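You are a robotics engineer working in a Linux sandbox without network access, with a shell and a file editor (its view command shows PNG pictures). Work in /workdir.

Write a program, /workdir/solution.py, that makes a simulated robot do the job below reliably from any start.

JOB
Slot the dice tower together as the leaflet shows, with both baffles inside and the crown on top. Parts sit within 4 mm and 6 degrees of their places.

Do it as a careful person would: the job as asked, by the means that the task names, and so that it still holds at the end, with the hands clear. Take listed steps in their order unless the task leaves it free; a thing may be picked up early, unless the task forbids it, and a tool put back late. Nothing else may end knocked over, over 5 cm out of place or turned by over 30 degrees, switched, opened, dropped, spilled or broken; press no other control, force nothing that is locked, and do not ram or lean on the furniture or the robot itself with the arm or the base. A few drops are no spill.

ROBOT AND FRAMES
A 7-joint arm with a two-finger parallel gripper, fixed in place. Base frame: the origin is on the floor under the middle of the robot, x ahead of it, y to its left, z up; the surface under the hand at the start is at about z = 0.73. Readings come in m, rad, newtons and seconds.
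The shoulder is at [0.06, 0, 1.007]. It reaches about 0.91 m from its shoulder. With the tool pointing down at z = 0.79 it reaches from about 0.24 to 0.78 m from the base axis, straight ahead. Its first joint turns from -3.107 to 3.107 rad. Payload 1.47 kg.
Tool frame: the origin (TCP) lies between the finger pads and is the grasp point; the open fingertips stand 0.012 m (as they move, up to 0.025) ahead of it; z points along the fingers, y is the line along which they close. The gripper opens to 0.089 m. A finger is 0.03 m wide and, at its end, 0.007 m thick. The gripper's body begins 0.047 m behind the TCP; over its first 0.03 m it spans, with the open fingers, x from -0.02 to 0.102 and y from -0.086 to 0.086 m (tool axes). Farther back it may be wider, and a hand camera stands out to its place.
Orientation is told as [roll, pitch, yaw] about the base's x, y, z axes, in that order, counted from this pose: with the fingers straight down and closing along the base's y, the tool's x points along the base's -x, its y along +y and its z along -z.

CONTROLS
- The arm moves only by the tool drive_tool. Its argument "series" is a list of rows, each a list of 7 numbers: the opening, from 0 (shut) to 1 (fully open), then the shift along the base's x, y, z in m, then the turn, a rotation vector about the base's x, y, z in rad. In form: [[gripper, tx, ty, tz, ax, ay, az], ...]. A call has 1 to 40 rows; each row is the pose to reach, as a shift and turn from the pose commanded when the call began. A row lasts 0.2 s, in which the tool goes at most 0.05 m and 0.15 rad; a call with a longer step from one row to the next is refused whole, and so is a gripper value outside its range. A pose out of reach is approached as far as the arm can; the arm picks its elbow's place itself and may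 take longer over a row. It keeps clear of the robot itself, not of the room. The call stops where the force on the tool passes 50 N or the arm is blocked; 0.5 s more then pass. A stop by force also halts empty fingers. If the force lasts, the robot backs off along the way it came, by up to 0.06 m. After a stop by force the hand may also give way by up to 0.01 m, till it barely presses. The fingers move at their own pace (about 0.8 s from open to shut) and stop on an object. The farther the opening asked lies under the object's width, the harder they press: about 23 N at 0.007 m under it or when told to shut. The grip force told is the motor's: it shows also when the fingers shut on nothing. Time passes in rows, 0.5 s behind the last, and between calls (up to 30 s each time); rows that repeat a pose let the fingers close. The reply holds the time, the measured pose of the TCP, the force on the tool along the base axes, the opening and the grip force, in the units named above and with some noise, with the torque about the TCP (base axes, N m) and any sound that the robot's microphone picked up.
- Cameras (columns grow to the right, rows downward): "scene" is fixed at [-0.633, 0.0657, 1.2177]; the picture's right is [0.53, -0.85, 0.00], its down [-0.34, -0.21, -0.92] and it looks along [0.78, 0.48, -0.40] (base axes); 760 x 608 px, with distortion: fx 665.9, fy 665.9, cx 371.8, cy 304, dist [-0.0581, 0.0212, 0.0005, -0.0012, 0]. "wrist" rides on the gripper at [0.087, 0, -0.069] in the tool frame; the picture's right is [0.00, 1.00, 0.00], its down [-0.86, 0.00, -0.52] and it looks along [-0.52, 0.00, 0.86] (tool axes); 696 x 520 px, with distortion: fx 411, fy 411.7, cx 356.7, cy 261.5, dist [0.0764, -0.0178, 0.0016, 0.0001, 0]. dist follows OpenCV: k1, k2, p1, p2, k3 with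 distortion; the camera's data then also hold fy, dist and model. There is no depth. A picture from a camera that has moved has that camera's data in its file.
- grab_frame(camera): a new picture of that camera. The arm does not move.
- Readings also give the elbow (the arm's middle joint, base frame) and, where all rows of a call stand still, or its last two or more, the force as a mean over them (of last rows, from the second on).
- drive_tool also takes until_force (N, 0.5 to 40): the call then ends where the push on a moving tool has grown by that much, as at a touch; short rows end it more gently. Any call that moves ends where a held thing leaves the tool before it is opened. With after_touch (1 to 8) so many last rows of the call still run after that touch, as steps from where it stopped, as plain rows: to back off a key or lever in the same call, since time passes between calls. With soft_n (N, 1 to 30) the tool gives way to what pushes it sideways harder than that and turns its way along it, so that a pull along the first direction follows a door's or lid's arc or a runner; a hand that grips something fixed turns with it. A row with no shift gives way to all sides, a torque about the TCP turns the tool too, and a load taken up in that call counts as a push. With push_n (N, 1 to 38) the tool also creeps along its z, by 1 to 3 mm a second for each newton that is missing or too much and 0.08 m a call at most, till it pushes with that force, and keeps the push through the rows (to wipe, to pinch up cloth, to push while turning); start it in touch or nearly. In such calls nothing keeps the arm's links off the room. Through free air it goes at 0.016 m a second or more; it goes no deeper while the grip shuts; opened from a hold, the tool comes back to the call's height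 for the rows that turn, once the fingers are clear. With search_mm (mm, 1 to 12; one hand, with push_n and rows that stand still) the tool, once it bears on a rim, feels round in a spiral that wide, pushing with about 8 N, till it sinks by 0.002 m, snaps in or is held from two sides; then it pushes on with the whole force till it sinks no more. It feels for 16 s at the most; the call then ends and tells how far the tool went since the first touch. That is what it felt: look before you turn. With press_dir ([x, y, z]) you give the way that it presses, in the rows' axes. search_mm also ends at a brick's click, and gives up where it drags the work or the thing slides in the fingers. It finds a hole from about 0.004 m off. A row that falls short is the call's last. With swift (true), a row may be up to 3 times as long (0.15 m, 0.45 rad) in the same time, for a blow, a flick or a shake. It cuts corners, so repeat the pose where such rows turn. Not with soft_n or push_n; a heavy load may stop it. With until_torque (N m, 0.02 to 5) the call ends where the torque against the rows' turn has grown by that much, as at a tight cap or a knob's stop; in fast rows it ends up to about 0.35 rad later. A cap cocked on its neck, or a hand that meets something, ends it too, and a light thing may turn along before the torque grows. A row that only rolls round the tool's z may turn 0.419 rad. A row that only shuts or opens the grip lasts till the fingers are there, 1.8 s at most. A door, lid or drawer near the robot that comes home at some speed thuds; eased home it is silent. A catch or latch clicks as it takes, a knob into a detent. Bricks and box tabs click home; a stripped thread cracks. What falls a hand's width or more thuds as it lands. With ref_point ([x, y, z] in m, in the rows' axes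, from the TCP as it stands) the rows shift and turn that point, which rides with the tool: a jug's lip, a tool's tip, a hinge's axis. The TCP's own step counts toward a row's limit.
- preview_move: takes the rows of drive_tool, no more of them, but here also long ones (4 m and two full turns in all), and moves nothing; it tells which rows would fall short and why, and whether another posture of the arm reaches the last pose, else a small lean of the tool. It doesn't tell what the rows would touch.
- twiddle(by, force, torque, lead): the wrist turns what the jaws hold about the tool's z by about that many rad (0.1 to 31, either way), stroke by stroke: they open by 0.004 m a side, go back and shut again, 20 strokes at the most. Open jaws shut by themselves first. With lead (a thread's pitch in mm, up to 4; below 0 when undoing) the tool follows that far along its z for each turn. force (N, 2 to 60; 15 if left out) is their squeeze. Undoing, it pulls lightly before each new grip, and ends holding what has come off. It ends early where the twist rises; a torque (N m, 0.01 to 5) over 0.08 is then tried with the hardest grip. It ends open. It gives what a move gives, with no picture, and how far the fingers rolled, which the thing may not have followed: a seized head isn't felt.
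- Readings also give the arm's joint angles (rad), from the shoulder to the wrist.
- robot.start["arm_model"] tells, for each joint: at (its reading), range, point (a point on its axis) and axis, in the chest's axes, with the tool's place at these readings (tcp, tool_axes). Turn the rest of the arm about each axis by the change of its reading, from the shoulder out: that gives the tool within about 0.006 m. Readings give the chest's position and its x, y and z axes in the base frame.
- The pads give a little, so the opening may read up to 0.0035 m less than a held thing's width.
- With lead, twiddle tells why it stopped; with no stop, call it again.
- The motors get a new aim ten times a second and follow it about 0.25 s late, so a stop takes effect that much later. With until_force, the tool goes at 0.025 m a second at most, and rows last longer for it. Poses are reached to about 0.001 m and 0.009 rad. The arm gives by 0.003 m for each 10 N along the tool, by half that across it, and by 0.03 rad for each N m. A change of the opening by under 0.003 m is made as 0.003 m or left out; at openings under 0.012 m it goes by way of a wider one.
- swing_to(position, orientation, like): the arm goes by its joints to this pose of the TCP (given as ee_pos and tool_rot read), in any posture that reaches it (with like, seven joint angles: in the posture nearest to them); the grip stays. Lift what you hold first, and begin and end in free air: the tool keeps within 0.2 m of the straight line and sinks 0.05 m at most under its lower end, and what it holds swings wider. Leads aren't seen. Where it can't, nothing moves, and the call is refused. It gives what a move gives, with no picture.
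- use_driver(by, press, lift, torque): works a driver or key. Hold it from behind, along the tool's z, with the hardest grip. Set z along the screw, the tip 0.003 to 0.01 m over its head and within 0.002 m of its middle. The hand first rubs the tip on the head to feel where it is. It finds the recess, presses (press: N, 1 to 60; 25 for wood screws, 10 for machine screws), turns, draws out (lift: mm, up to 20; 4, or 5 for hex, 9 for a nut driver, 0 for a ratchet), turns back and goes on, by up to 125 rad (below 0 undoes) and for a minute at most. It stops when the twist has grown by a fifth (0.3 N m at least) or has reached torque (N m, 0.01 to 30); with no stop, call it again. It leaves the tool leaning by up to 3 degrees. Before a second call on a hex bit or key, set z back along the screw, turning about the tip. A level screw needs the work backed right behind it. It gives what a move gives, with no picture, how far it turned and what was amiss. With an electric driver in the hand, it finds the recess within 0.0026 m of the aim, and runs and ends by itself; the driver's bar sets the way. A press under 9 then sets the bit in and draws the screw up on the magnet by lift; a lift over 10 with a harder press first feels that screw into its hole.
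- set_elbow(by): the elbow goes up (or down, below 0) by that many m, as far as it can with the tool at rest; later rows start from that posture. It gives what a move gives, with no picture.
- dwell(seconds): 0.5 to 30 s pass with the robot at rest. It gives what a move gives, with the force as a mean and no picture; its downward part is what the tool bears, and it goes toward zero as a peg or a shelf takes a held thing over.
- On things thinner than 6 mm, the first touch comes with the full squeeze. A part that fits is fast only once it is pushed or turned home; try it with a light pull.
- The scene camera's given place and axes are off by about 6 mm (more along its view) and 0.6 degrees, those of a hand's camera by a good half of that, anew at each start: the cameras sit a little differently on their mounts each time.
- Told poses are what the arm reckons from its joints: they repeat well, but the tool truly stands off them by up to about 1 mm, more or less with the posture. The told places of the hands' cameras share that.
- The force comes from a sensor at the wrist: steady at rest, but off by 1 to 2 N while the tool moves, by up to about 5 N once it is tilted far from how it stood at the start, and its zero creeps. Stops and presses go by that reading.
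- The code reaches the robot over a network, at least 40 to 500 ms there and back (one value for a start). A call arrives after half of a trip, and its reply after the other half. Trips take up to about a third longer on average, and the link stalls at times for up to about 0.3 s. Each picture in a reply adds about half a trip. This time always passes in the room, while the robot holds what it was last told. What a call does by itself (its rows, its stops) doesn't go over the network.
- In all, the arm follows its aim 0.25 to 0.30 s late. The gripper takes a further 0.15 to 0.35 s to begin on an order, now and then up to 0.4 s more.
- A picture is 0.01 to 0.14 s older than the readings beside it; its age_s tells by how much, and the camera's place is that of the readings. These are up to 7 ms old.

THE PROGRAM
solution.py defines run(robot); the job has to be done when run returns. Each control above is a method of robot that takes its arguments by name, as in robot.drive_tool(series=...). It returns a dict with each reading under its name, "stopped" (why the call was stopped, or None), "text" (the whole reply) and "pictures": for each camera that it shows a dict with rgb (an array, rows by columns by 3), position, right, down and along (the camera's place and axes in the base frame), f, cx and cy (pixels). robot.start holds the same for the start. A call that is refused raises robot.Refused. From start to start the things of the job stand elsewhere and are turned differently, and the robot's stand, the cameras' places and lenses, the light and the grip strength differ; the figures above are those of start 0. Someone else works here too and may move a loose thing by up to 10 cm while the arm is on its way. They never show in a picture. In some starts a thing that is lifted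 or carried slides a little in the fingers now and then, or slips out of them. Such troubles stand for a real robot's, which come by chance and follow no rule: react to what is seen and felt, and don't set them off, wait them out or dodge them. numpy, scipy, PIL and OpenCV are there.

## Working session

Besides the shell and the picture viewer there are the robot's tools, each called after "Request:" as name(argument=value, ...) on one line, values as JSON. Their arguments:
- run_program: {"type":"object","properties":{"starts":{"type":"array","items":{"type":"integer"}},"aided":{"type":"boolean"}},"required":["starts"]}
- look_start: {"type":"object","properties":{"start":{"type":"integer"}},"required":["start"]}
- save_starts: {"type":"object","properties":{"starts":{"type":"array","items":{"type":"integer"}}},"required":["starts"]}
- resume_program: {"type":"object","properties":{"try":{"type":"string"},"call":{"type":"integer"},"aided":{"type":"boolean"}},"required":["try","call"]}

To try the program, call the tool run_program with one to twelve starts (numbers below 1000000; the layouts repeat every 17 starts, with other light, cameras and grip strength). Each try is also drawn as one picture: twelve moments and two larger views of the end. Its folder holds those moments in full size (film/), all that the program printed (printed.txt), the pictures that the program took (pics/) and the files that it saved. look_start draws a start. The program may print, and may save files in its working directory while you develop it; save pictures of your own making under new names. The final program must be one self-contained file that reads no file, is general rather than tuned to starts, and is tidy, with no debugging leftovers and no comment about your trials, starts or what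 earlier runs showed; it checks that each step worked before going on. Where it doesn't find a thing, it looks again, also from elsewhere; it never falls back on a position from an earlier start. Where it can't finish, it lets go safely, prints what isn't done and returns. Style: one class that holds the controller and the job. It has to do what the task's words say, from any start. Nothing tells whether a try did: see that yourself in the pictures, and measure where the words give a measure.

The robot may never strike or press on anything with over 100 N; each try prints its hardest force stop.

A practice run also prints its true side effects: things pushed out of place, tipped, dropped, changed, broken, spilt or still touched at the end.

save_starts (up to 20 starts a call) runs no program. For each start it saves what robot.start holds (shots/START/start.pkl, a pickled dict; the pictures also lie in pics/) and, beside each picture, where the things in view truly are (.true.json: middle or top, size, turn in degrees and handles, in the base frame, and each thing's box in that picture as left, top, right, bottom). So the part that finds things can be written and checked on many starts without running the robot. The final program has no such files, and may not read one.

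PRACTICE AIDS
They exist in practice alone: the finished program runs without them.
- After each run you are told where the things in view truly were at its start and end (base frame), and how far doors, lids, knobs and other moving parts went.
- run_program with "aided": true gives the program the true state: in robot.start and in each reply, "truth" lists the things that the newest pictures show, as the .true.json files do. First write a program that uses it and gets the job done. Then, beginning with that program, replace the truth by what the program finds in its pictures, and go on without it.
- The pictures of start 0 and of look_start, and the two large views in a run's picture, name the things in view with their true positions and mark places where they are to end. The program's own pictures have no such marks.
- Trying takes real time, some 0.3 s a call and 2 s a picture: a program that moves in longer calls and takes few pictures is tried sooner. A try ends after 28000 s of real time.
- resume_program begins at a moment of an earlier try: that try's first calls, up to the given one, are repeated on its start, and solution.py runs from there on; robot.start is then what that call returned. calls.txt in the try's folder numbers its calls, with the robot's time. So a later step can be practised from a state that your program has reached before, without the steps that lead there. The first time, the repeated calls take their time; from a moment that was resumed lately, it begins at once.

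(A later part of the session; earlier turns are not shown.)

View /workdir/pics/m_scene1.png

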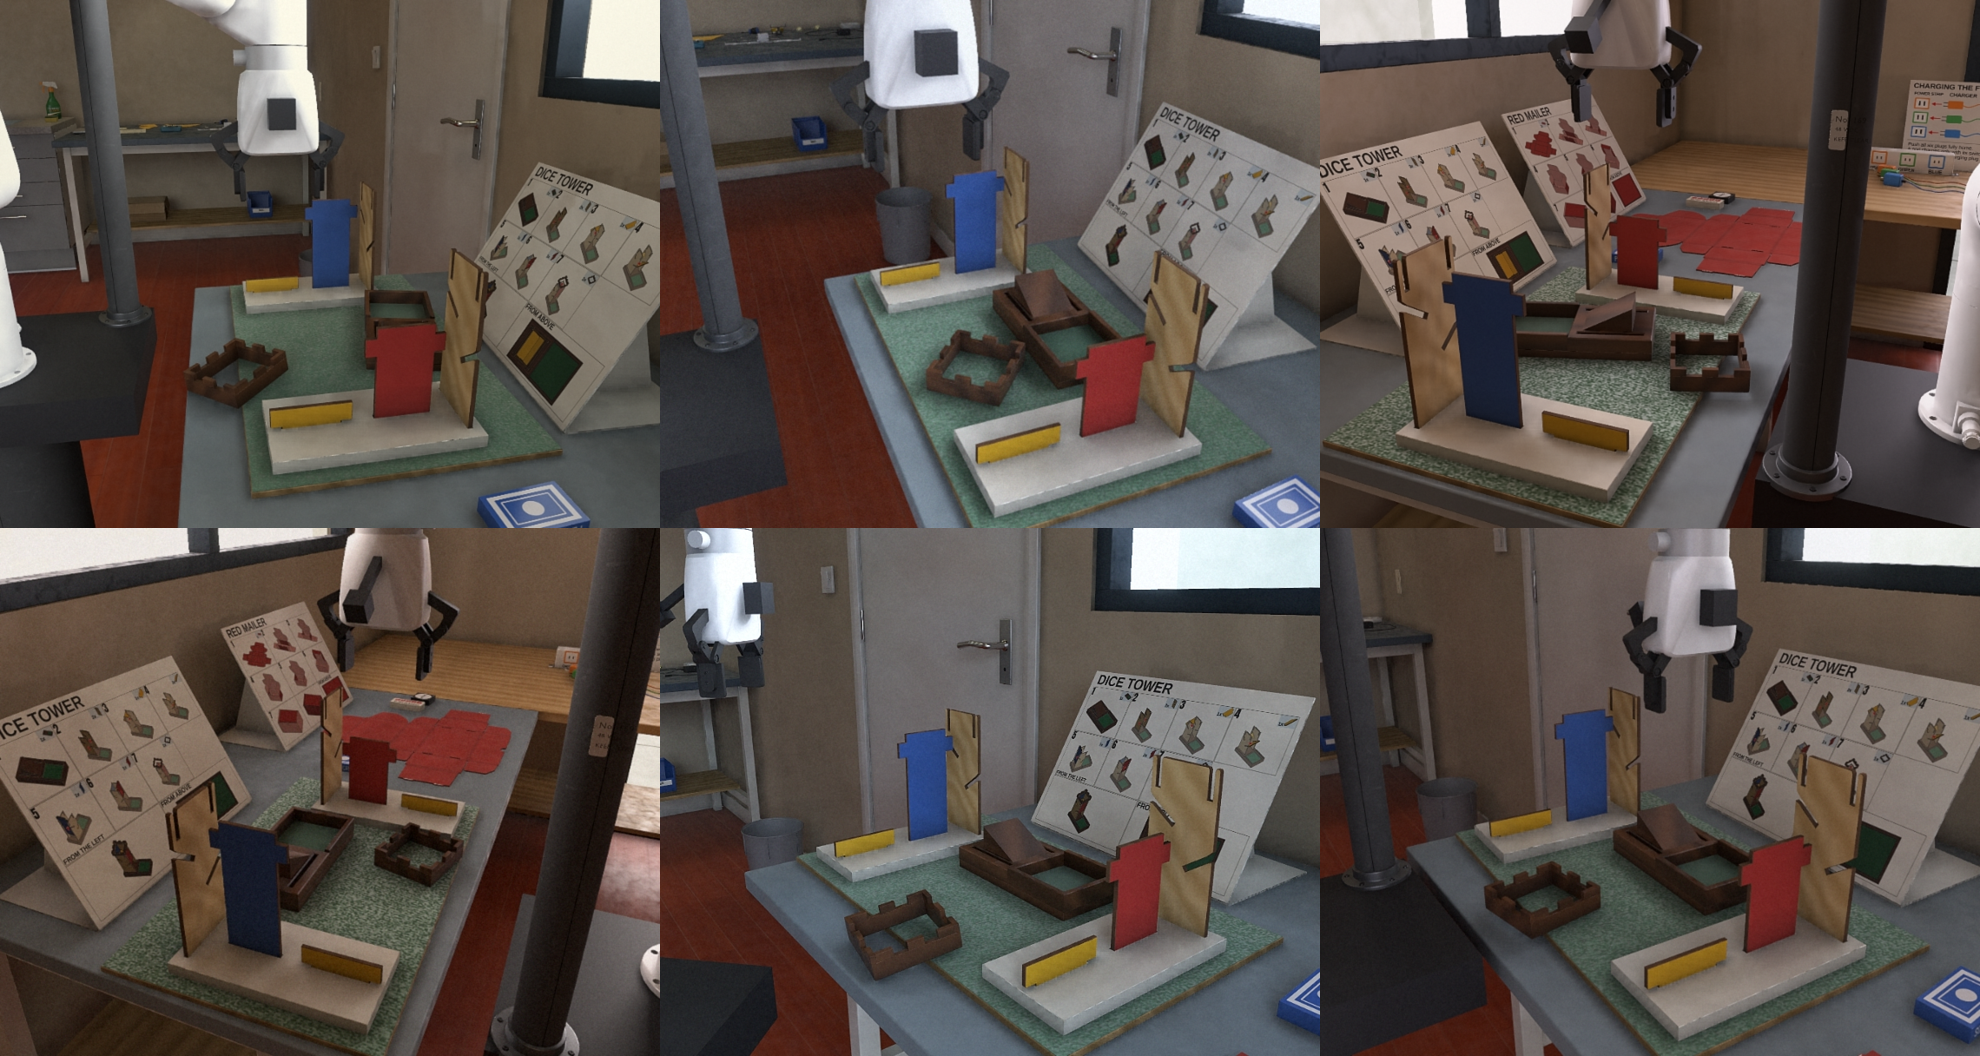

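View /workdir/pics/m_scene2.png

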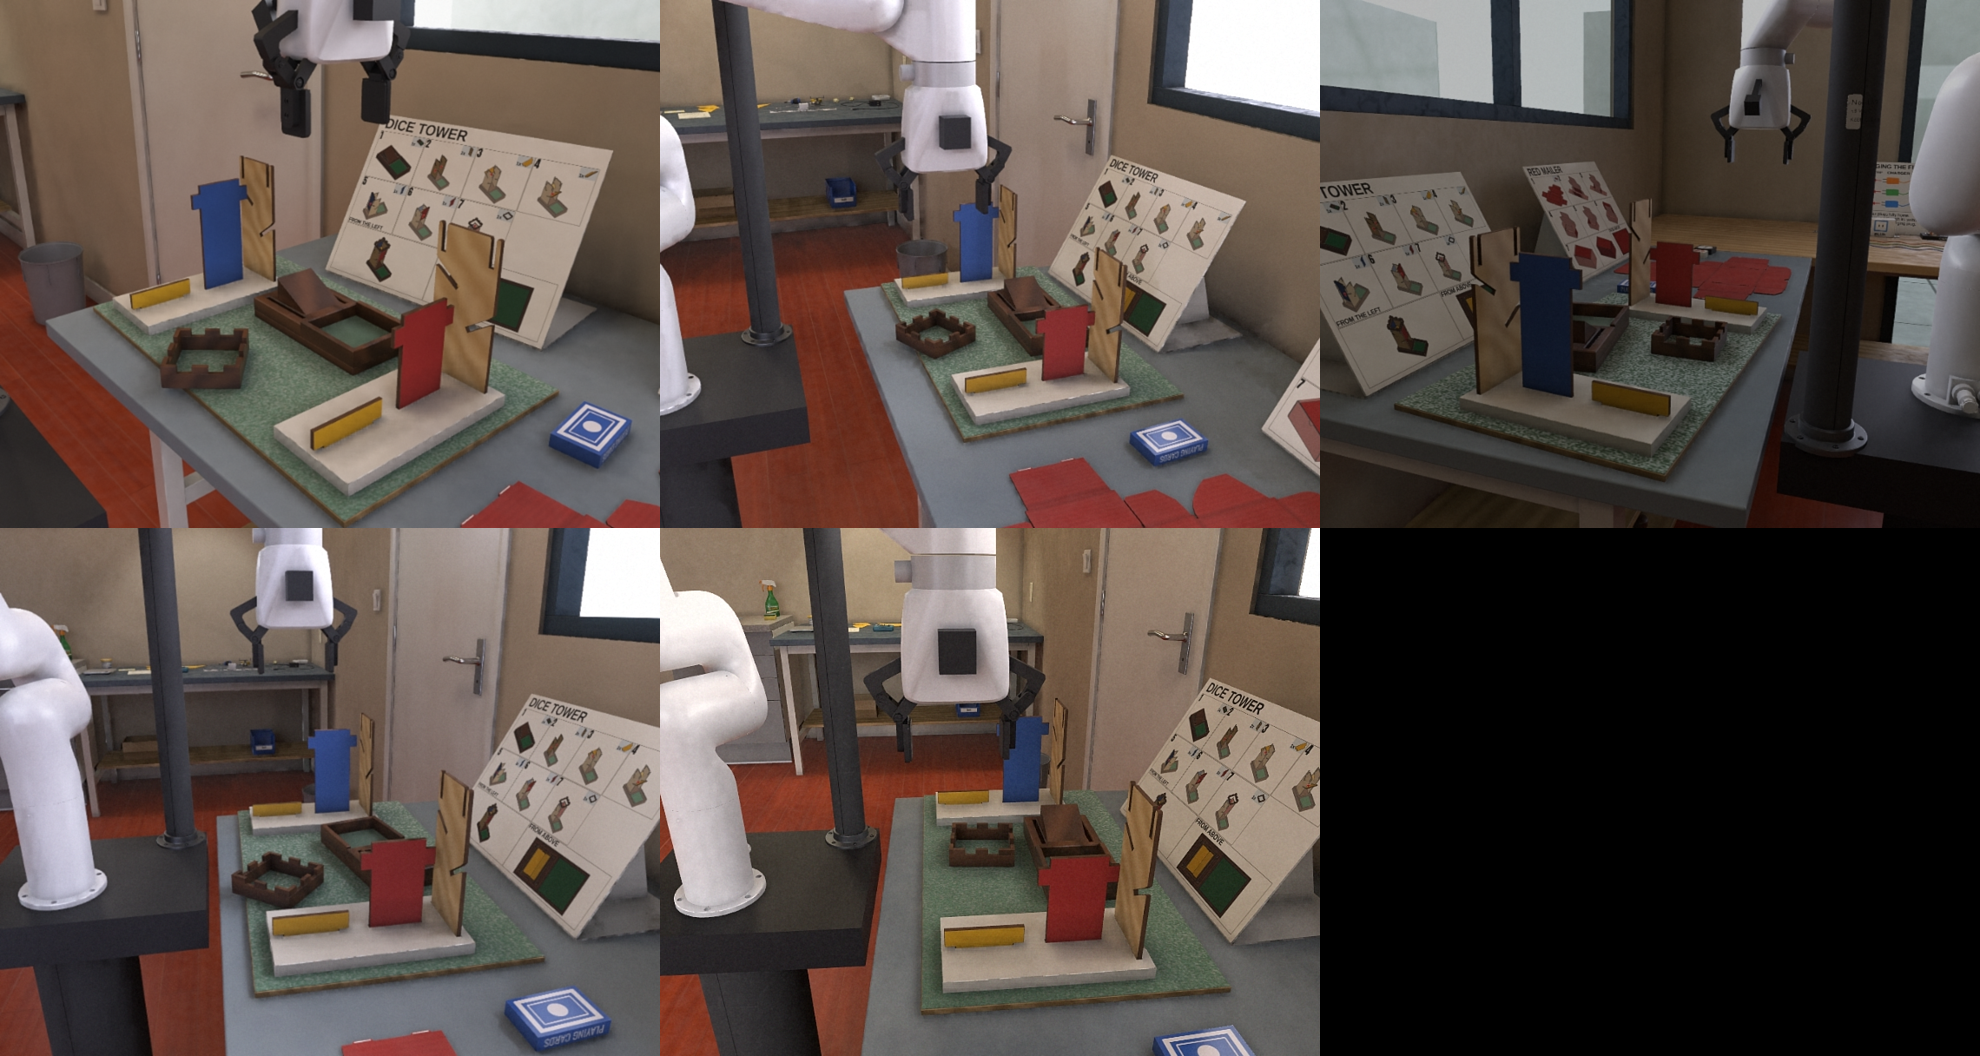

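View /workdir/pics/m_wrist0.png

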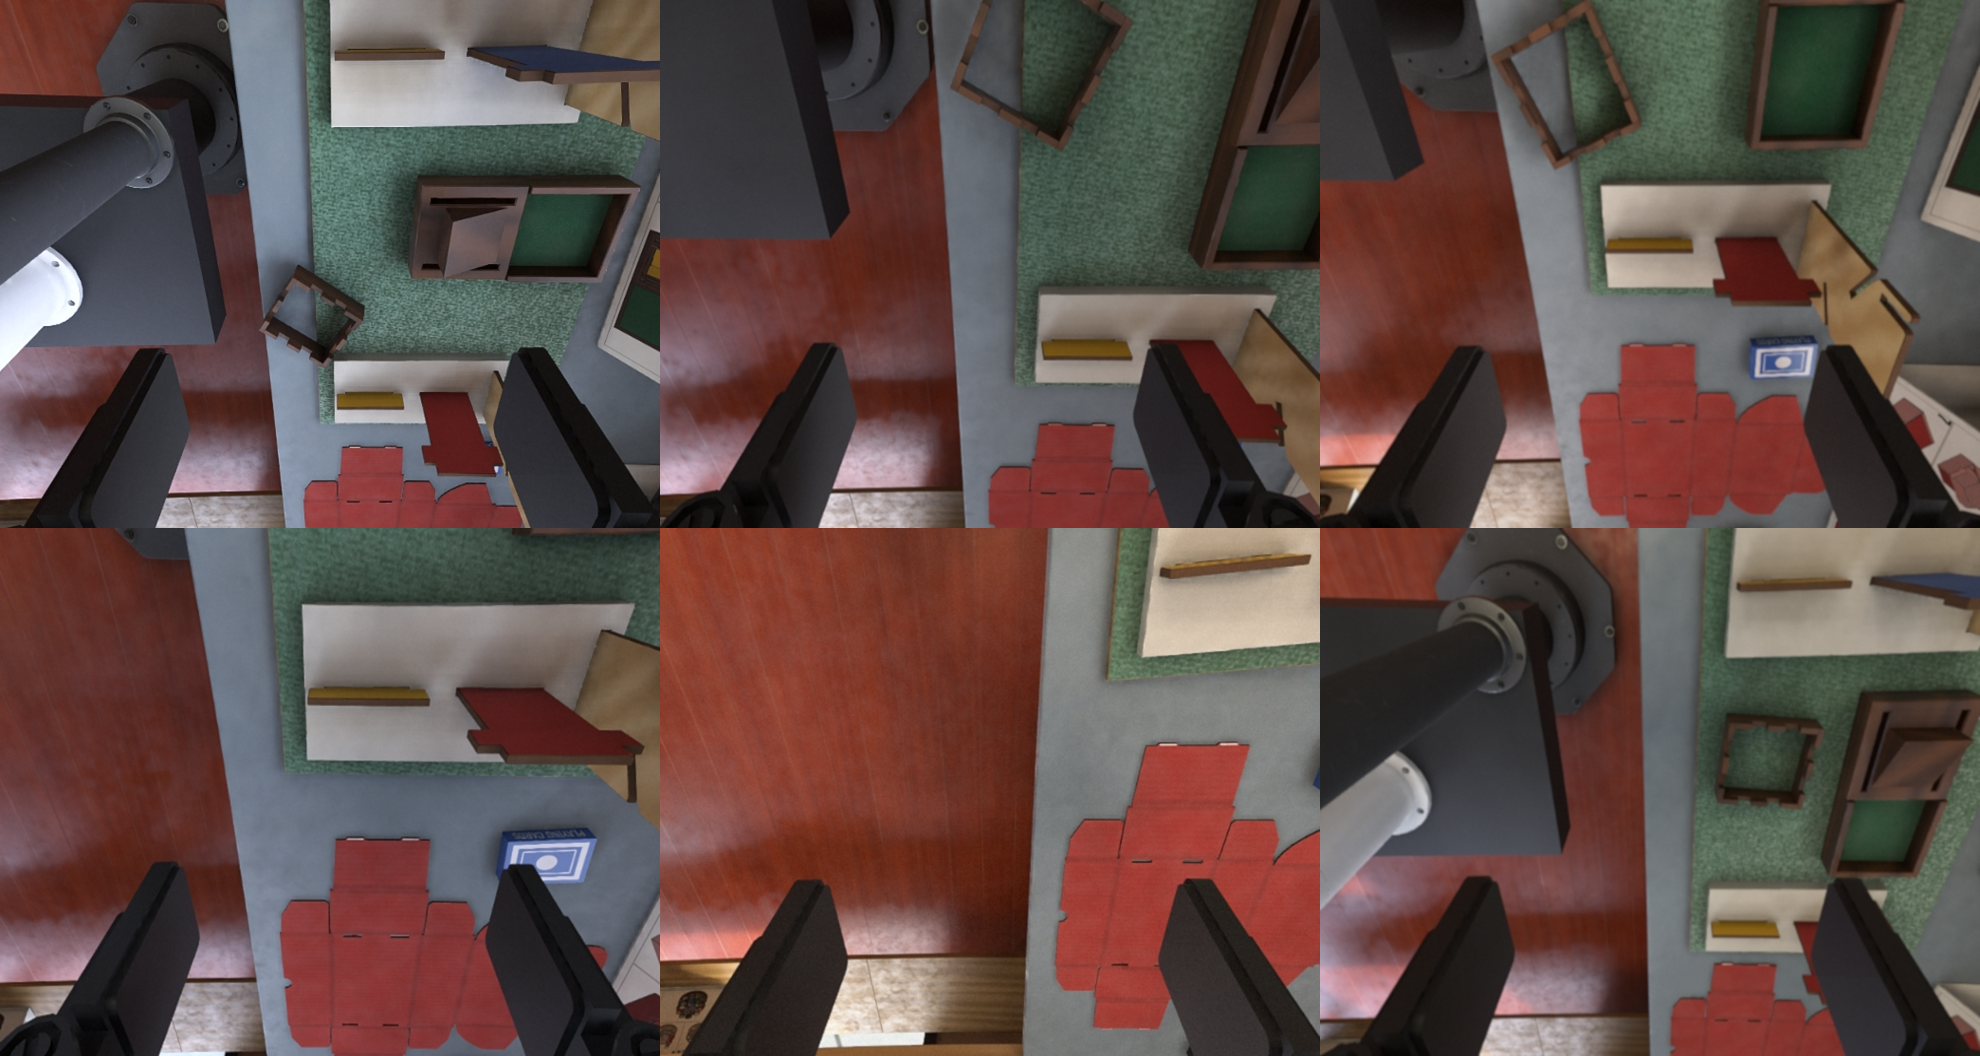

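Request:
look_start(start=12)

```text
clock: 0.0
ee_pos: [0.2283, 0.4477, 1.0957]
tool_rot: [0.0, 0.0, 0.0]
ft_force: [0.0, 0.0, 0.0]
wrist_torque: [0.0, 0.0, 0.0]
width: 0.0888
grasp_force: 0.1
joint angles: [1.189, 0.003, 0.023, 1.669, 0.0, 1.47, -1.93]
elbow: [0.0789, 0.0498, 1.3001]
chest position: [-0.0, 0.0001, 1.0069]
chest axes: [[1.0, -0.0004, 0.0], [0.0004, 1.0, 0.0], [0.0, 0.0, 1.0]]
pictures: runs/002_start12/pics/000_scene.png, runs/002_start12/pics/000_wrist.png
```

```bash
cd /workdir; python3 -c "
from PIL import Image
im=Image.open('shots/12/pics/000_scene.png').crop((260,110,740,520)).resize((1920,1640),Image.LANCZOS).save('pics/z.png')
"; cat shots/11/pics/000_scene.true.json | python3 -m json.tool | grep -A25 leaflet | tr -d ' \n'
```

```text
"name":"dicetowerleaflet","centre":[0.142,0.808,0.863],"size":[0.42,0.193,0.265],"yaw":-3.0,"tilt":0,"foot_top_z":[0.73,0.995],"box":[444,138,765,438]},{"name":"bluecarddeck",
```

View /workdir/pics/z.png

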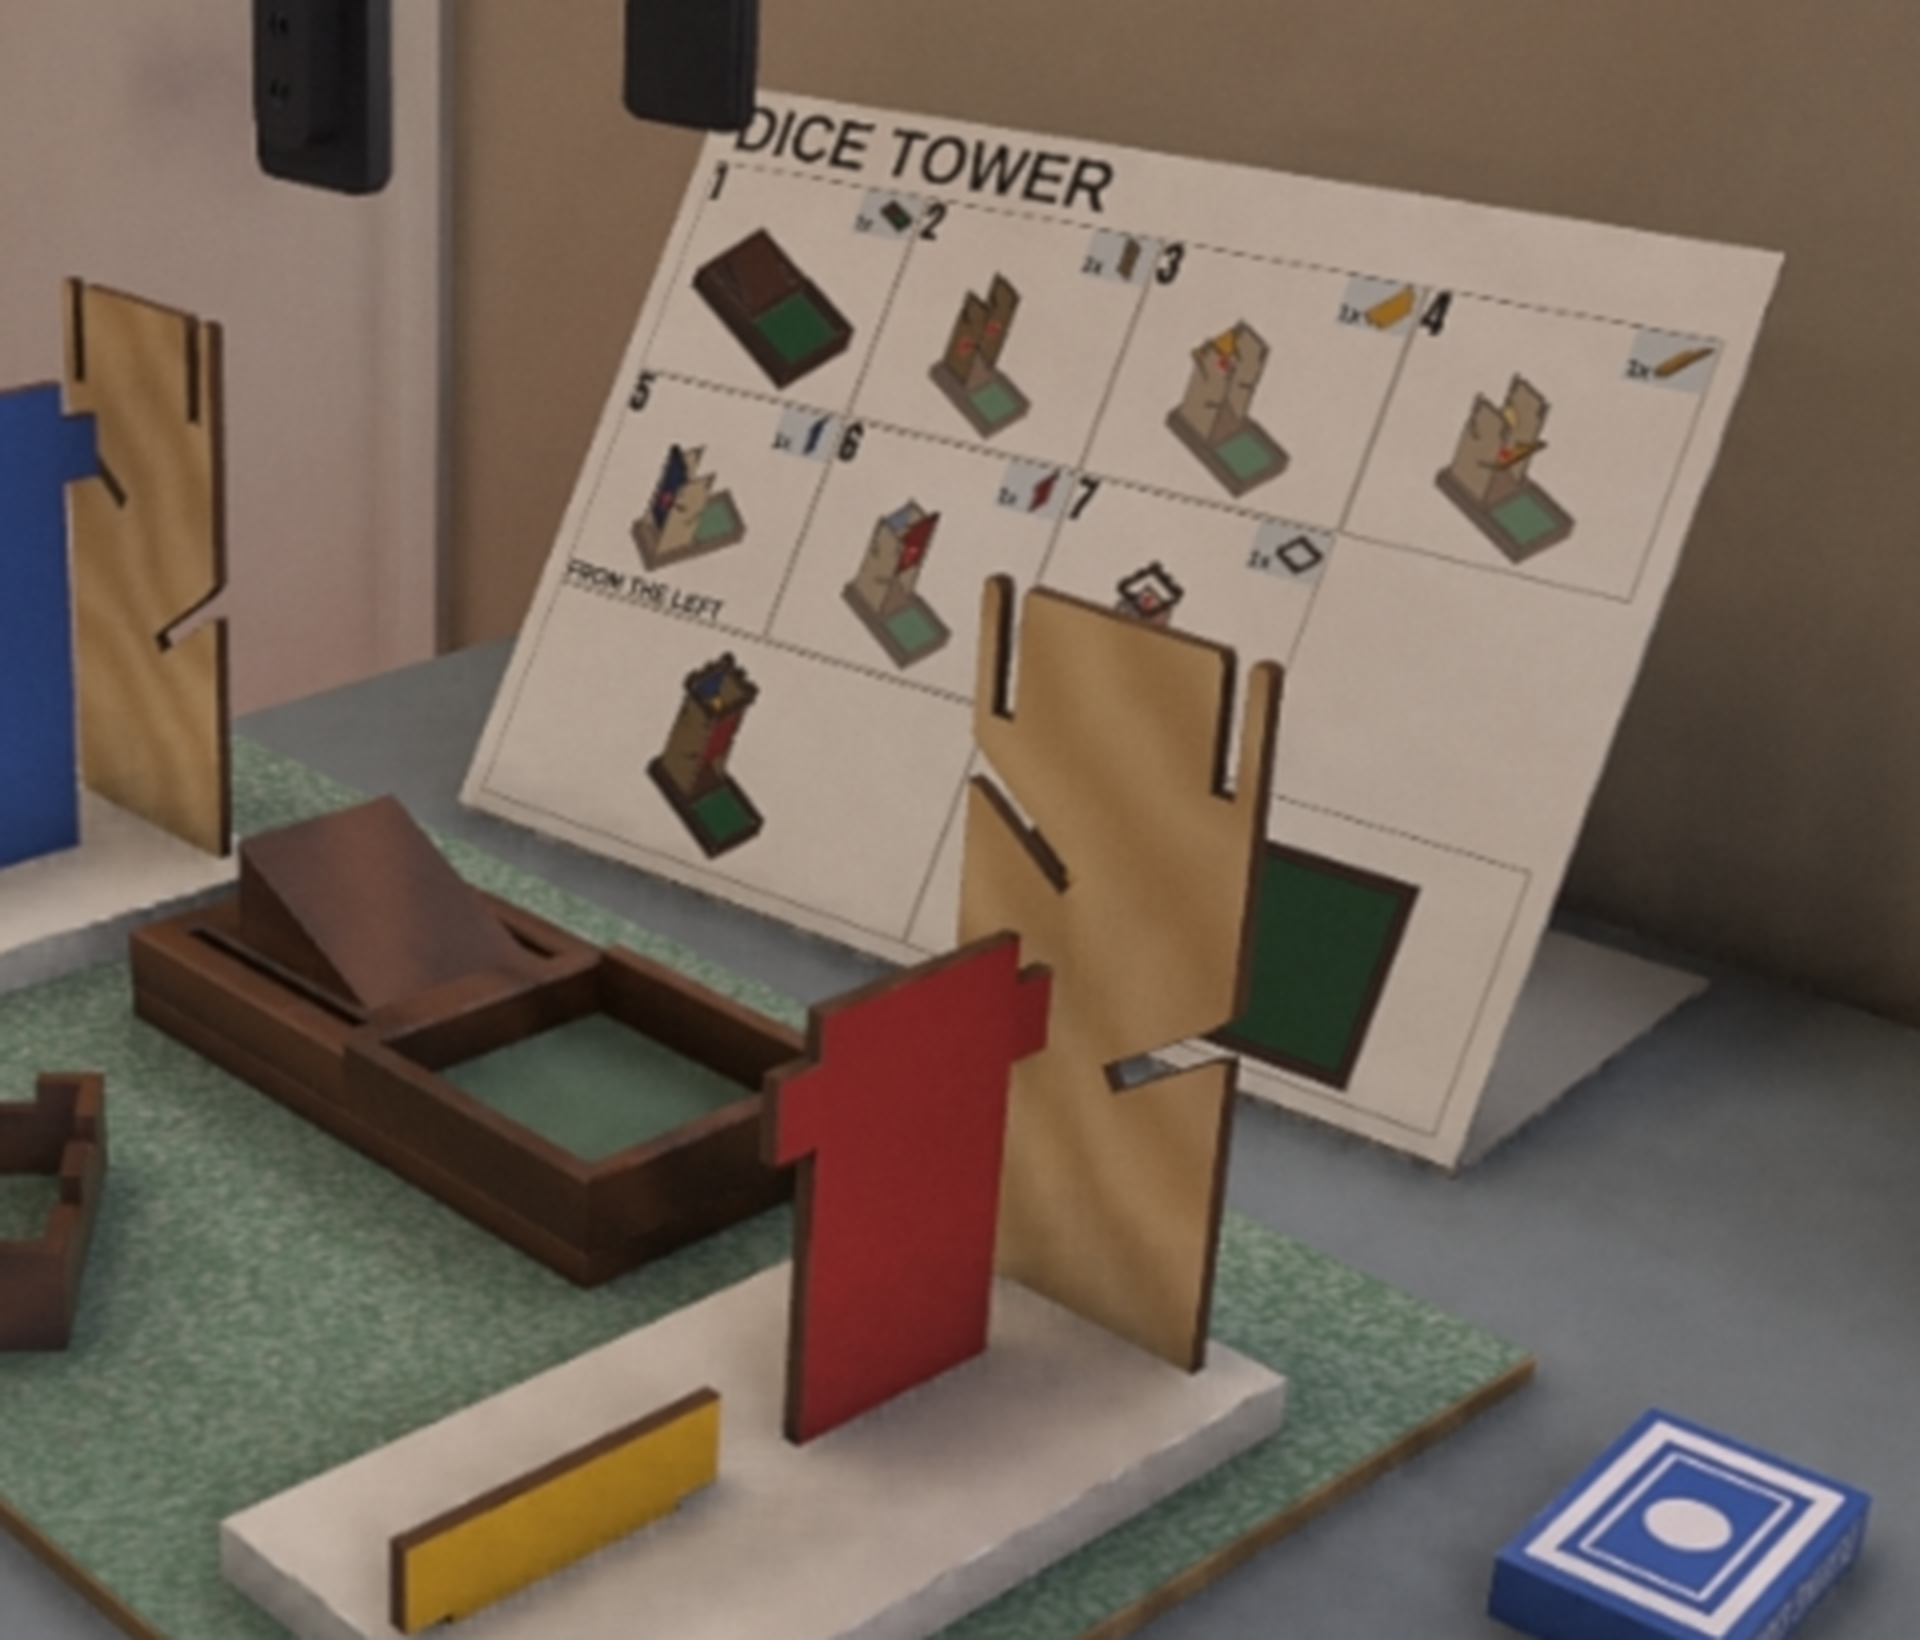

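View /workdir/runs/002_start12/pics/000_scene.png

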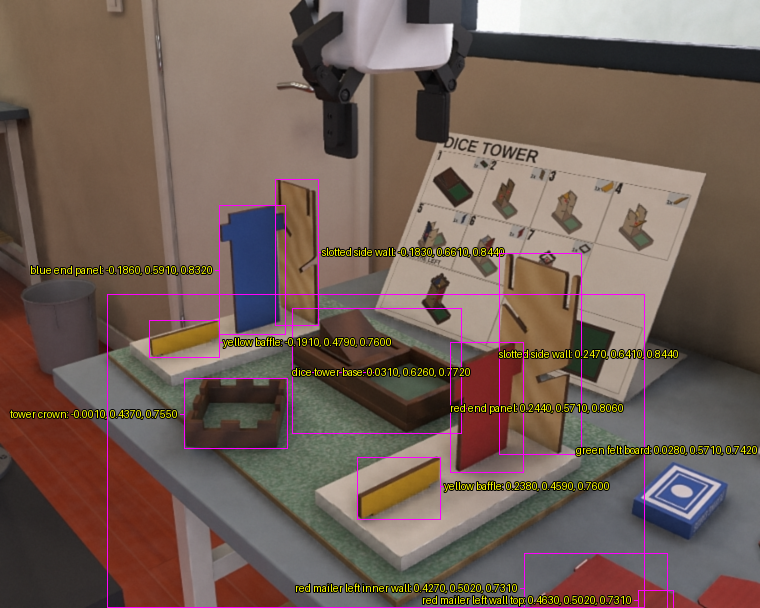

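```bash
cd /workdir; ls -R runs; python3 -c "
import pickle,json
for s in range(17):
    d=pickle.load(open(f'shots/{s}/start.pkl','rb'))
    p=d['pictures']['wrist']
    import numpy as np
    print(s, p['position']-np.array(d['ee_pos']), p['along'], p['right'], p['f'],p['fy'],p['cx'],p['cy'], d['pictures']['scene']['f'], d['pictures']['scene']['dist'])
"; pip list 2>/dev/null
```

```text
runs:
002_start12

runs/002_start12:
pics

runs/002_start12/pics:
000_scene.json
000_scene.png
000_wrist.json
000_wrist.png
0 [-0.0867  0.0005  0.0691] [ 5.174e-01  8.000e-04 -8.557e-01] [5.0e-04 1.0e+00 1.3e-03] 411.0 411.7 356.7 261.5 665.9 [-0.0581  0.0212  0.0005 -0.0012  0.    ]
1 [-0.087  -0.0005  0.0693] [ 0.5175  0.0022 -0.8557] [5.e-04 1.e+00 3.e-03] 411.0 411.7 356.7 261.5 776.4 [-0.0581  0.0212  0.0005 -0.0012  0.    ]
2 [-0.0871  0.0003  0.0694] [ 5.164e-01 -5.000e-04 -8.563e-01] [-2.e-04  1.e+00 -7.e-04] 411.0 411.7 356.7 261.5 776.4 [-0.0581  0.0212  0.0005 -0.0012  0.    ]
3 [-8.70e-02  1.00e-04  6.93e-02] [ 0.5162  0.0009 -0.8565] [7.0e-04 1.0e+00 1.5e-03] 411.0 411.7 356.7 261.5 776.4 [-0.0581  0.0212  0.0005 -0.0012  0.    ]
4 [-0.0868 -0.0004  0.0692] [ 0.5175 -0.0011 -0.8557] [ 6.e-04  1.e+00 -9.e-04] 411.0 411.7 356.7 261.5 690.3 [-0.0581  0.0212  0.0005 -0.0012  0.    ]
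5 [-0.0869  0.0008  0.0695] [ 5.180e-01 -4.000e-04 -8.554e-01] [1.1e-03 1.0e+00 2.0e-04] 411.0 411.7 356.7 261.5 776.4 [-0.0581  0.0212  0.0005 -0.0012  0.    ]
6 [-0.0864 -0.0002  0.0694] [ 0.5167  0.0017 -0.8562] [-4.0e-04  1.0e+00  1.6e-03] 411.0 411.7 356.7 261.5 654.3 [-0.0581  0.0212  0.0005 -0.0012  0.    ]
7 [-0.0865 -0.0003  0.0693] [ 0.5166 -0.0012 -0.8562] [3.3e-03 1.0e+00 6.0e-04] 411.0 411.7 356.7 261.5 776.4 [-0.0581  0.0212  0.0005 -0.0012  0.    ]
8 [-0.0869 -0.0004  0.0693] [ 0.5188 -0.001  -0.8549] [-6.0e-04  1.0e+00 -1.7e-03] 411.0 411.7 356.7 261.5 776.4 [-0.0581  0.0212  0.0005 -0.0012  0.    ]
9 [-0.0862  0.0002  0.0693] [ 5.181e-01 -3.000e-04 -8.553e-01] [-2.e-04  1.e+00 -4.e-04] 411.0 411.7 356.7 261.5 698.8 [-0.0581  0.0212  0.0005 -0.0012  0.    ]
10 [-0.0874  0.0002  0.0693] [ 5.165e-01  8.000e-04 -8.563e-01] [-5.e-04  1.e+00  6.e-04] 411.0 411.7 356.7 261.5 765.7 [-0.0581  0.0212  0.0005 -0.0012  0.    ]
11 [-0.0868 -0.0005  0.0692] [ 5.173e-01 -1.000e-04 -8.558e-01] [-6.e-04  1.e+00 -5.e-04] 411.0 411.7 356.7 261.5 776.4 [-0.0581  0.0212  0.0005 -0.0012  0.    ]
12 [-8.61e-02  1.00e-04  6.92e-02] [ 5.179e-01  6.000e-04 -8.555e-01] [8.0e-04 1.0e+00 1.2e-03] 411.0 411.7 356.7 261.5 776.4 [-0.0581  0.0212  0.0005 -0.0012  0.    ]
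13 [-0.0865 -0.0003  0.0693] [ 0.5176  0.0019 -0.8556] [0.0012 1.     0.0028] 411.0 411.7 356.7 261.5 776.4 [-0.0581  0.0212  0.0005 -0.0012  0.    ]
14 [-0.0862 -0.0004  0.0693] [ 0.5165 -0.0009 -0.8563] [ 8.e-04  1.e+00 -6.e-04] 411.0 411.7 356.7 261.5 668.2 [-0.0581  0.0212  0.0005 -0.0012  0.    ]
15 [-0.087   0.0001  0.0695] [ 5.166e-01 -2.000e-04 -8.562e-01] [ 5.e-04  1.e+00 -0.e+00] 411.0 411.7 356.7 261.5 630.2 [-0.0581  0.0212  0.0005 -0.0012  0.    ]
16 [-0.0864  0.0006  0.0693] [ 5.181e-01 -4.000e-04 -8.553e-01] [1.e-03 1.e+00 2.e-04] 411.0 411.7 356.7 261.5 638.8 [-0.0581  0.0212  0.0005 -0.0012  0.    ]
```

```bash
mkdir -p /workdir/dev; cd /workdir; cat > dev/explore_base.py <<'EOF'
import numpy as np, time
from scipy.spatial.transform import Rotation as Rot
R0 = np.diag([-1.,1.,-1.])
def rot_of(rpy): return Rot.from_euler('xyz', rpy).as_matrix() @ R0
def Rz(a): return Rot.from_euler('z',a).as_matrix()
def Ry(a): return Rot.from_euler('y',a).as_matrix()
def Rx(a): return Rot.from_euler('x',a).as_matrix()
D=np.radians
CAM=np.array([0.087,0,-0.069]); ALONG=np.array([-0.517,0,0.856])
class A:
    def __init__(s,robot):
        s.r=robot; s.last=robot.start
        s.p=np.array(robot.start['ee_pos']); s.R=rot_of(robot.start['tool_rot']); s.g=1.0
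        s.e=np.array([0.,0,0])
    def ori(s,e): return Rz(e[0])@Ry(e[1])@Rx(e[2])@R0
    def go(s,p,e=None,g=None,step=0.04,hold=1,verbose=False,**kw):
        p=np.array(p,float); e=s.e if e is None else np.array(e,float)
        if g is not None: s.g=g
        n=int(np.ceil(max(np.linalg.norm(p-s.p)/step,np.abs(e-s.e).sum()/0.14,1)))
        poses=[(s.p+(p-s.p)*k/n,s.ori(s.e+(e-s.e)*k/n)) for k in range(1,n+1)]
        poses+=[poses[-1]]*hold
        while poses:
            part,poses=poses[:40],poses[40:]
            rows=[[s.g,*(q-s.p),*Rot.from_matrix(R@s.R.T).as_rotvec()] for q,R in part]
            s.last=s.r.drive_tool(series=[[float(v) for v in r] for r in rows],**kw)
            s.p,s.R=part[-1]
            if s.last['stopped'] or verbose: print(s.last['text'])
        s.e=e
        err=np.array(s.last['ee_pos'])-s.p
        print('go',np.round(p,3),np.round(np.degrees(e)),'err mm',np.round(err*1e3,1),'rot',np.round(np.degrees(Rot.from_matrix(rot_of(s.last['tool_rot'])@s.R.T).as_rotvec()),2),s.last['joint angles'],s.last['ft_force'],s.last['width'],s.last['grasp_force'],list(s.last.get('pictures',{})))
        return s.last
    def look(s,target,dist,e,via=1.05):
        e=D(e); R=s.ori(e)
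        p=np.array(target)-dist*R@ALONG-R@CAM
        if via:
            if s.p[2]<via: s.go([*s.p[:2],via],hold=0)
            s.go([*p[:2],max(via,p[2])],e,hold=0)
        s.go(p,e)
        return s.r.grab_frame(camera='wrist')
EOF
cat dev/explore_base.py > solution.py; cat >> solution.py <<'EOF'
def run(robot):
    a=A(robot)
    r=a.go([0.08,0.5,1.1],verbose=True)
    print({k:v for k,v in r.items() if k not in('pictures','text')})
    print(robot.preview_move(series=[[1,-0.3,-0.3,0,0,0,0]])['text'])
    print(robot.preview_move(series=[[1,0,0,0,0,0,2.0]])['text'])
    B=np.array([0.076,0.615,0.76])
    a.look([0.076,0.56,0.74],0.5,[0,20,0])
    a.look([0.076,0.56,0.74],0.5,[-90,20,0])
    a.look([0.076,0.56,0.74],0.5,[-180,20,0])
    a.look(B+[-0.05,0,0],0.2,[-180,20,0])
    a.look(B+[-0.05,0,0],0.2,[-135,0,0])
    a.look(B+[-0.05,0,0],0.2,[-90,0,0])
    a.look(B+[-0.056,0,0],0.2,[-90,31,0])
    a.look(B+[0.056,0,0],0.2,[-90,31,0])
    a.look(B+[-0.05,0,0],0.2,[-30,10,0])
    a.look(B+[-0.02,0,0],0.22,[70,-15,0])
    C=[0.121,0.473,0.755]
    a.look(C,0.18,[48,-10,0])
    a.look(C,0.18,[-42,31,0])
    a.look(C,0.18,[-100,0,0])
    a.look([0.292,0.638,0.86],0.3,[50,-20,0])
    a.look([0.292,0.638,0.88],0.25,[60,-25,0])
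    a.look([0.291,0.568,0.82],0.25,[0,-20,0])
    a.look([0.29,0.456,0.76],0.18,[0,-20,0])
    a.look([0.076,0.87,0.87],0.33,[70,-20,0])
    a.look([-0.139,0.572,0.85],0.26,[-180,-20,0])
    a.look([-0.138,0.642,0.86],0.28,[-225,-20,0])
EOF
```

```text
(no output)
```

Request:
run_program(starts=[7], aided=true)

```text
start 7: the program ran to its end; ended at 121 s after 79 calls; force stops 0; side effects: none; picture: runs/003_start7/film.png
truly, at the start (base frame, m): dice tower base middle [0.076, 0.615, 0.772], turned 0.0 degrees; slotted side wall middle [-0.138, 0.642, 0.844], turned 0.0 degrees; slotted side wall middle [0.292, 0.638, 0.844], turned 0.0 degrees; yellow baffle middle [-0.14, 0.46, 0.76], turned 0.0 degrees; yellow baffle middle [0.29, 0.456, 0.76], turned 0.0 degrees; blue end panel middle [-0.139, 0.572, 0.832], turned 0.0 degrees; red end panel middle [0.291, 0.568, 0.806], turned 0.0 degrees; tower crown middle [0.121, 0.473, 0.755], turned -42.0 degrees; green felt board middle [0.076, 0.56, 0.742], turned 0.0 degrees
truly, at the end (base frame, m): dice tower base middle [0.076, 0.615, 0.772], turned 0.0 degrees; slotted side wall middle [-0.138, 0.642, 0.844], turned 0.0 degrees; slotted side wall middle [0.292, 0.638, 0.844], turned 0.0 degrees; yellow baffle middle [-0.14, 0.46, 0.76], turned 0.0 degrees; yellow baffle middle [0.29, 0.456, 0.76], turned 0.0 degrees; blue end panel middle [-0.139, 0.572, 0.832], turned 0.0 degrees; red end panel middle [0.291, 0.568, 0.806], turned 0.0 degrees; tower crown middle [0.121, 0.473, 0.755], turned -42.0 degrees; dice tower leaflet middle [0.014, 0.879, 0.863], turned -5.0 degrees; green felt board middle [0.076, 0.56, 0.742], turned 0.0 degrees
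truly, parts that move: red mailer left inner wall turns from 90 (shut) to 0 (open) degrees: 0 at the start, 0 to 0 on the way, 0 at the end; red mailer left wall top turns from 90 (shut) to 0 (open) degrees: 0 at the start, 0 to 0 on the way, 0 at the end; red mailer left outer wall turns from 90 (shut) to 0 (open) degrees: -0 at the start, -0 to -0 on the way, -0 at the end; red mailer left back ear turns from 90 (shut) to 0 (open) degrees: 0 at the start, 0 to 0 on the way, 0 at the end; red mailer left front ear turns from 90 (shut) to 0 (open) degrees: -0 at the start, -0 to -0 on the way, -0 at the end; red mailer left lid wing turns from 90 (shut) to 0 (open) degrees: 0 at the start, 0 to 0 on the way, 0 at the end; red mailer front wall turns from 90 (shut) to 0 (open) degrees: 0 at the start, 0 to 0 on the way, 0 at the end
 ] [  0. -20.   0.] err mm [-0.2  0.4  0.2] rot [ 0.    0.18 -0.11] [0.887, 0.422, 0.763, 1.4, -0.637, 1.468, -1.454] [-0.5, -0.4, 0.1] 0.0887 0.3 []
go [0.202 0.568 0.942] [  0. -20.   0.] err mm [-0.4  0.1  0.1] rot [-0.11  0.   -0.04] [0.862, 0.473, 0.728, 1.637, -0.707, 1.222, -1.33] [0.1, -0.2, -0.2] 0.0887 0.0 []
go [0.202 0.568 1.05 ] [  0. -20.   0.] err mm [ 0.1 -0.3  0.1] rot [-0.11  0.12 -0.04] [0.89, 0.417, 0.756, 1.403, -0.634, 1.464, -1.457] [-0.5, -0.2, -0.3] 0.0887 0.1 []
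go [0.255 0.456 1.05 ] [  0. -20.   0.] err mm [-0.4 -0.1  0.3] rot [0. 0. 0.] [0.571, -0.042, 0.728, 1.892, -0.33, 1.204, -1.737] [0.0, 0.0, -0.2] 0.0887 0.0 []
go [0.255 0.456 0.838] [  0. -20.   0.] err mm [-0.5  0.  -0.3] rot [-0.11  0.   -0.04] [0.637, 0.286, 0.66, 2.182, -0.763, 0.778, -1.306] [-0.3, 0.1, -0.2] 0.0887 0.1 []
go [0.255 0.456 1.05 ] [  0. -20.   0.] err mm [-0.6 -0.6  0.2] rot [-0.11  0.12 -0.04] [0.562, -0.044, 0.737, 1.892, -0.328, 1.204, -1.737] [0.1, 0.0, -0.6] 0.0887 0.1 []
go [0.024 0.728 1.05 ] [ 70. -20.   0.] err mm [0.6 0.1 1.4] rot [-0.13 -0.01  0.17] [1.316, 0.862, 0.841, 0.806, -0.819, 1.382, -2.47] [0.0, 0.0, -0.4] 0.0887 0.1 []
go [0.024 0.728 1.042] [ 70. -20.   0.] err mm [-0.2  0.5 -0.1] rot [-0.13 -0.01  0.17] [1.297, 0.857, 0.843, 0.853, -0.819, 1.353, -2.452] [-0.1, -0.2, -0.2] 0.0887 0.0 []
go [0.024 0.728 1.05 ] [ 70. -20.   0.] err mm [-0.2  0.4 -0.8] rot [-0.22  0.08  0.19] [1.314, 0.862, 0.838, 0.815, -0.817, 1.375, -2.466] [0.1, 0.0, -0.4] 0.0887 0.2 []
go [-0.042  0.572  1.05 ] [-180.  -20.    0.] err mm [ 5.700e+01  1.328e+02 -1.000e-01] rot [-5.0000e-02  1.4000e-01 -1.4587e+02] [1.618, 0.993, 0.607, 0.417, -0.845, 1.676, -1.936] [-0.2, 0.2, 0.1] 0.0887 0.0 []
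go [-0.042  0.572  0.978] [-180.  -20.    0.] err mm [ 56.4 132.3  -1.2] rot [ 4.0000e-02 -1.4000e-01 -1.4566e+02] [1.428, 0.85, 0.635, 0.939, -0.808, 1.398, -1.766] [0.1, 0.0, -0.5] 0.0887 0.1 []
go [-0.042  0.572  1.05 ] [-180.  -20.    0.] err mm [ 56.2 133.   -0.9] rot [-2.7000e-01  7.0000e-02 -1.4553e+02] [1.613, 0.979, 0.576, 0.442, -0.81, 1.66, -1.937] [-0.5, -0.3, -1.0] 0.0887 0.0 []
go [-0.058  0.562  1.05 ] [-225.  -20.    0.] err mm [ 72.7 141.6  -0.9] rot [ 1.0000e-02  1.2000e-01 -1.0156e+02] [1.628, 0.991, 0.564, 0.414, -0.81, 1.674, -1.927] [0.1, 0.0, -0.2] 0.0887 0.1 []
go [-0.058  0.562  1.001] [-225.  -20.    0.] err mm [ 73.2 142.2  -1.1] rot [  -0.      0.   -101.71] [1.47, 0.859, 0.607, 0.841, -0.789, 1.463, -1.789] [-0.3, 0.0, -0.2] 0.0887 0.1 []
```

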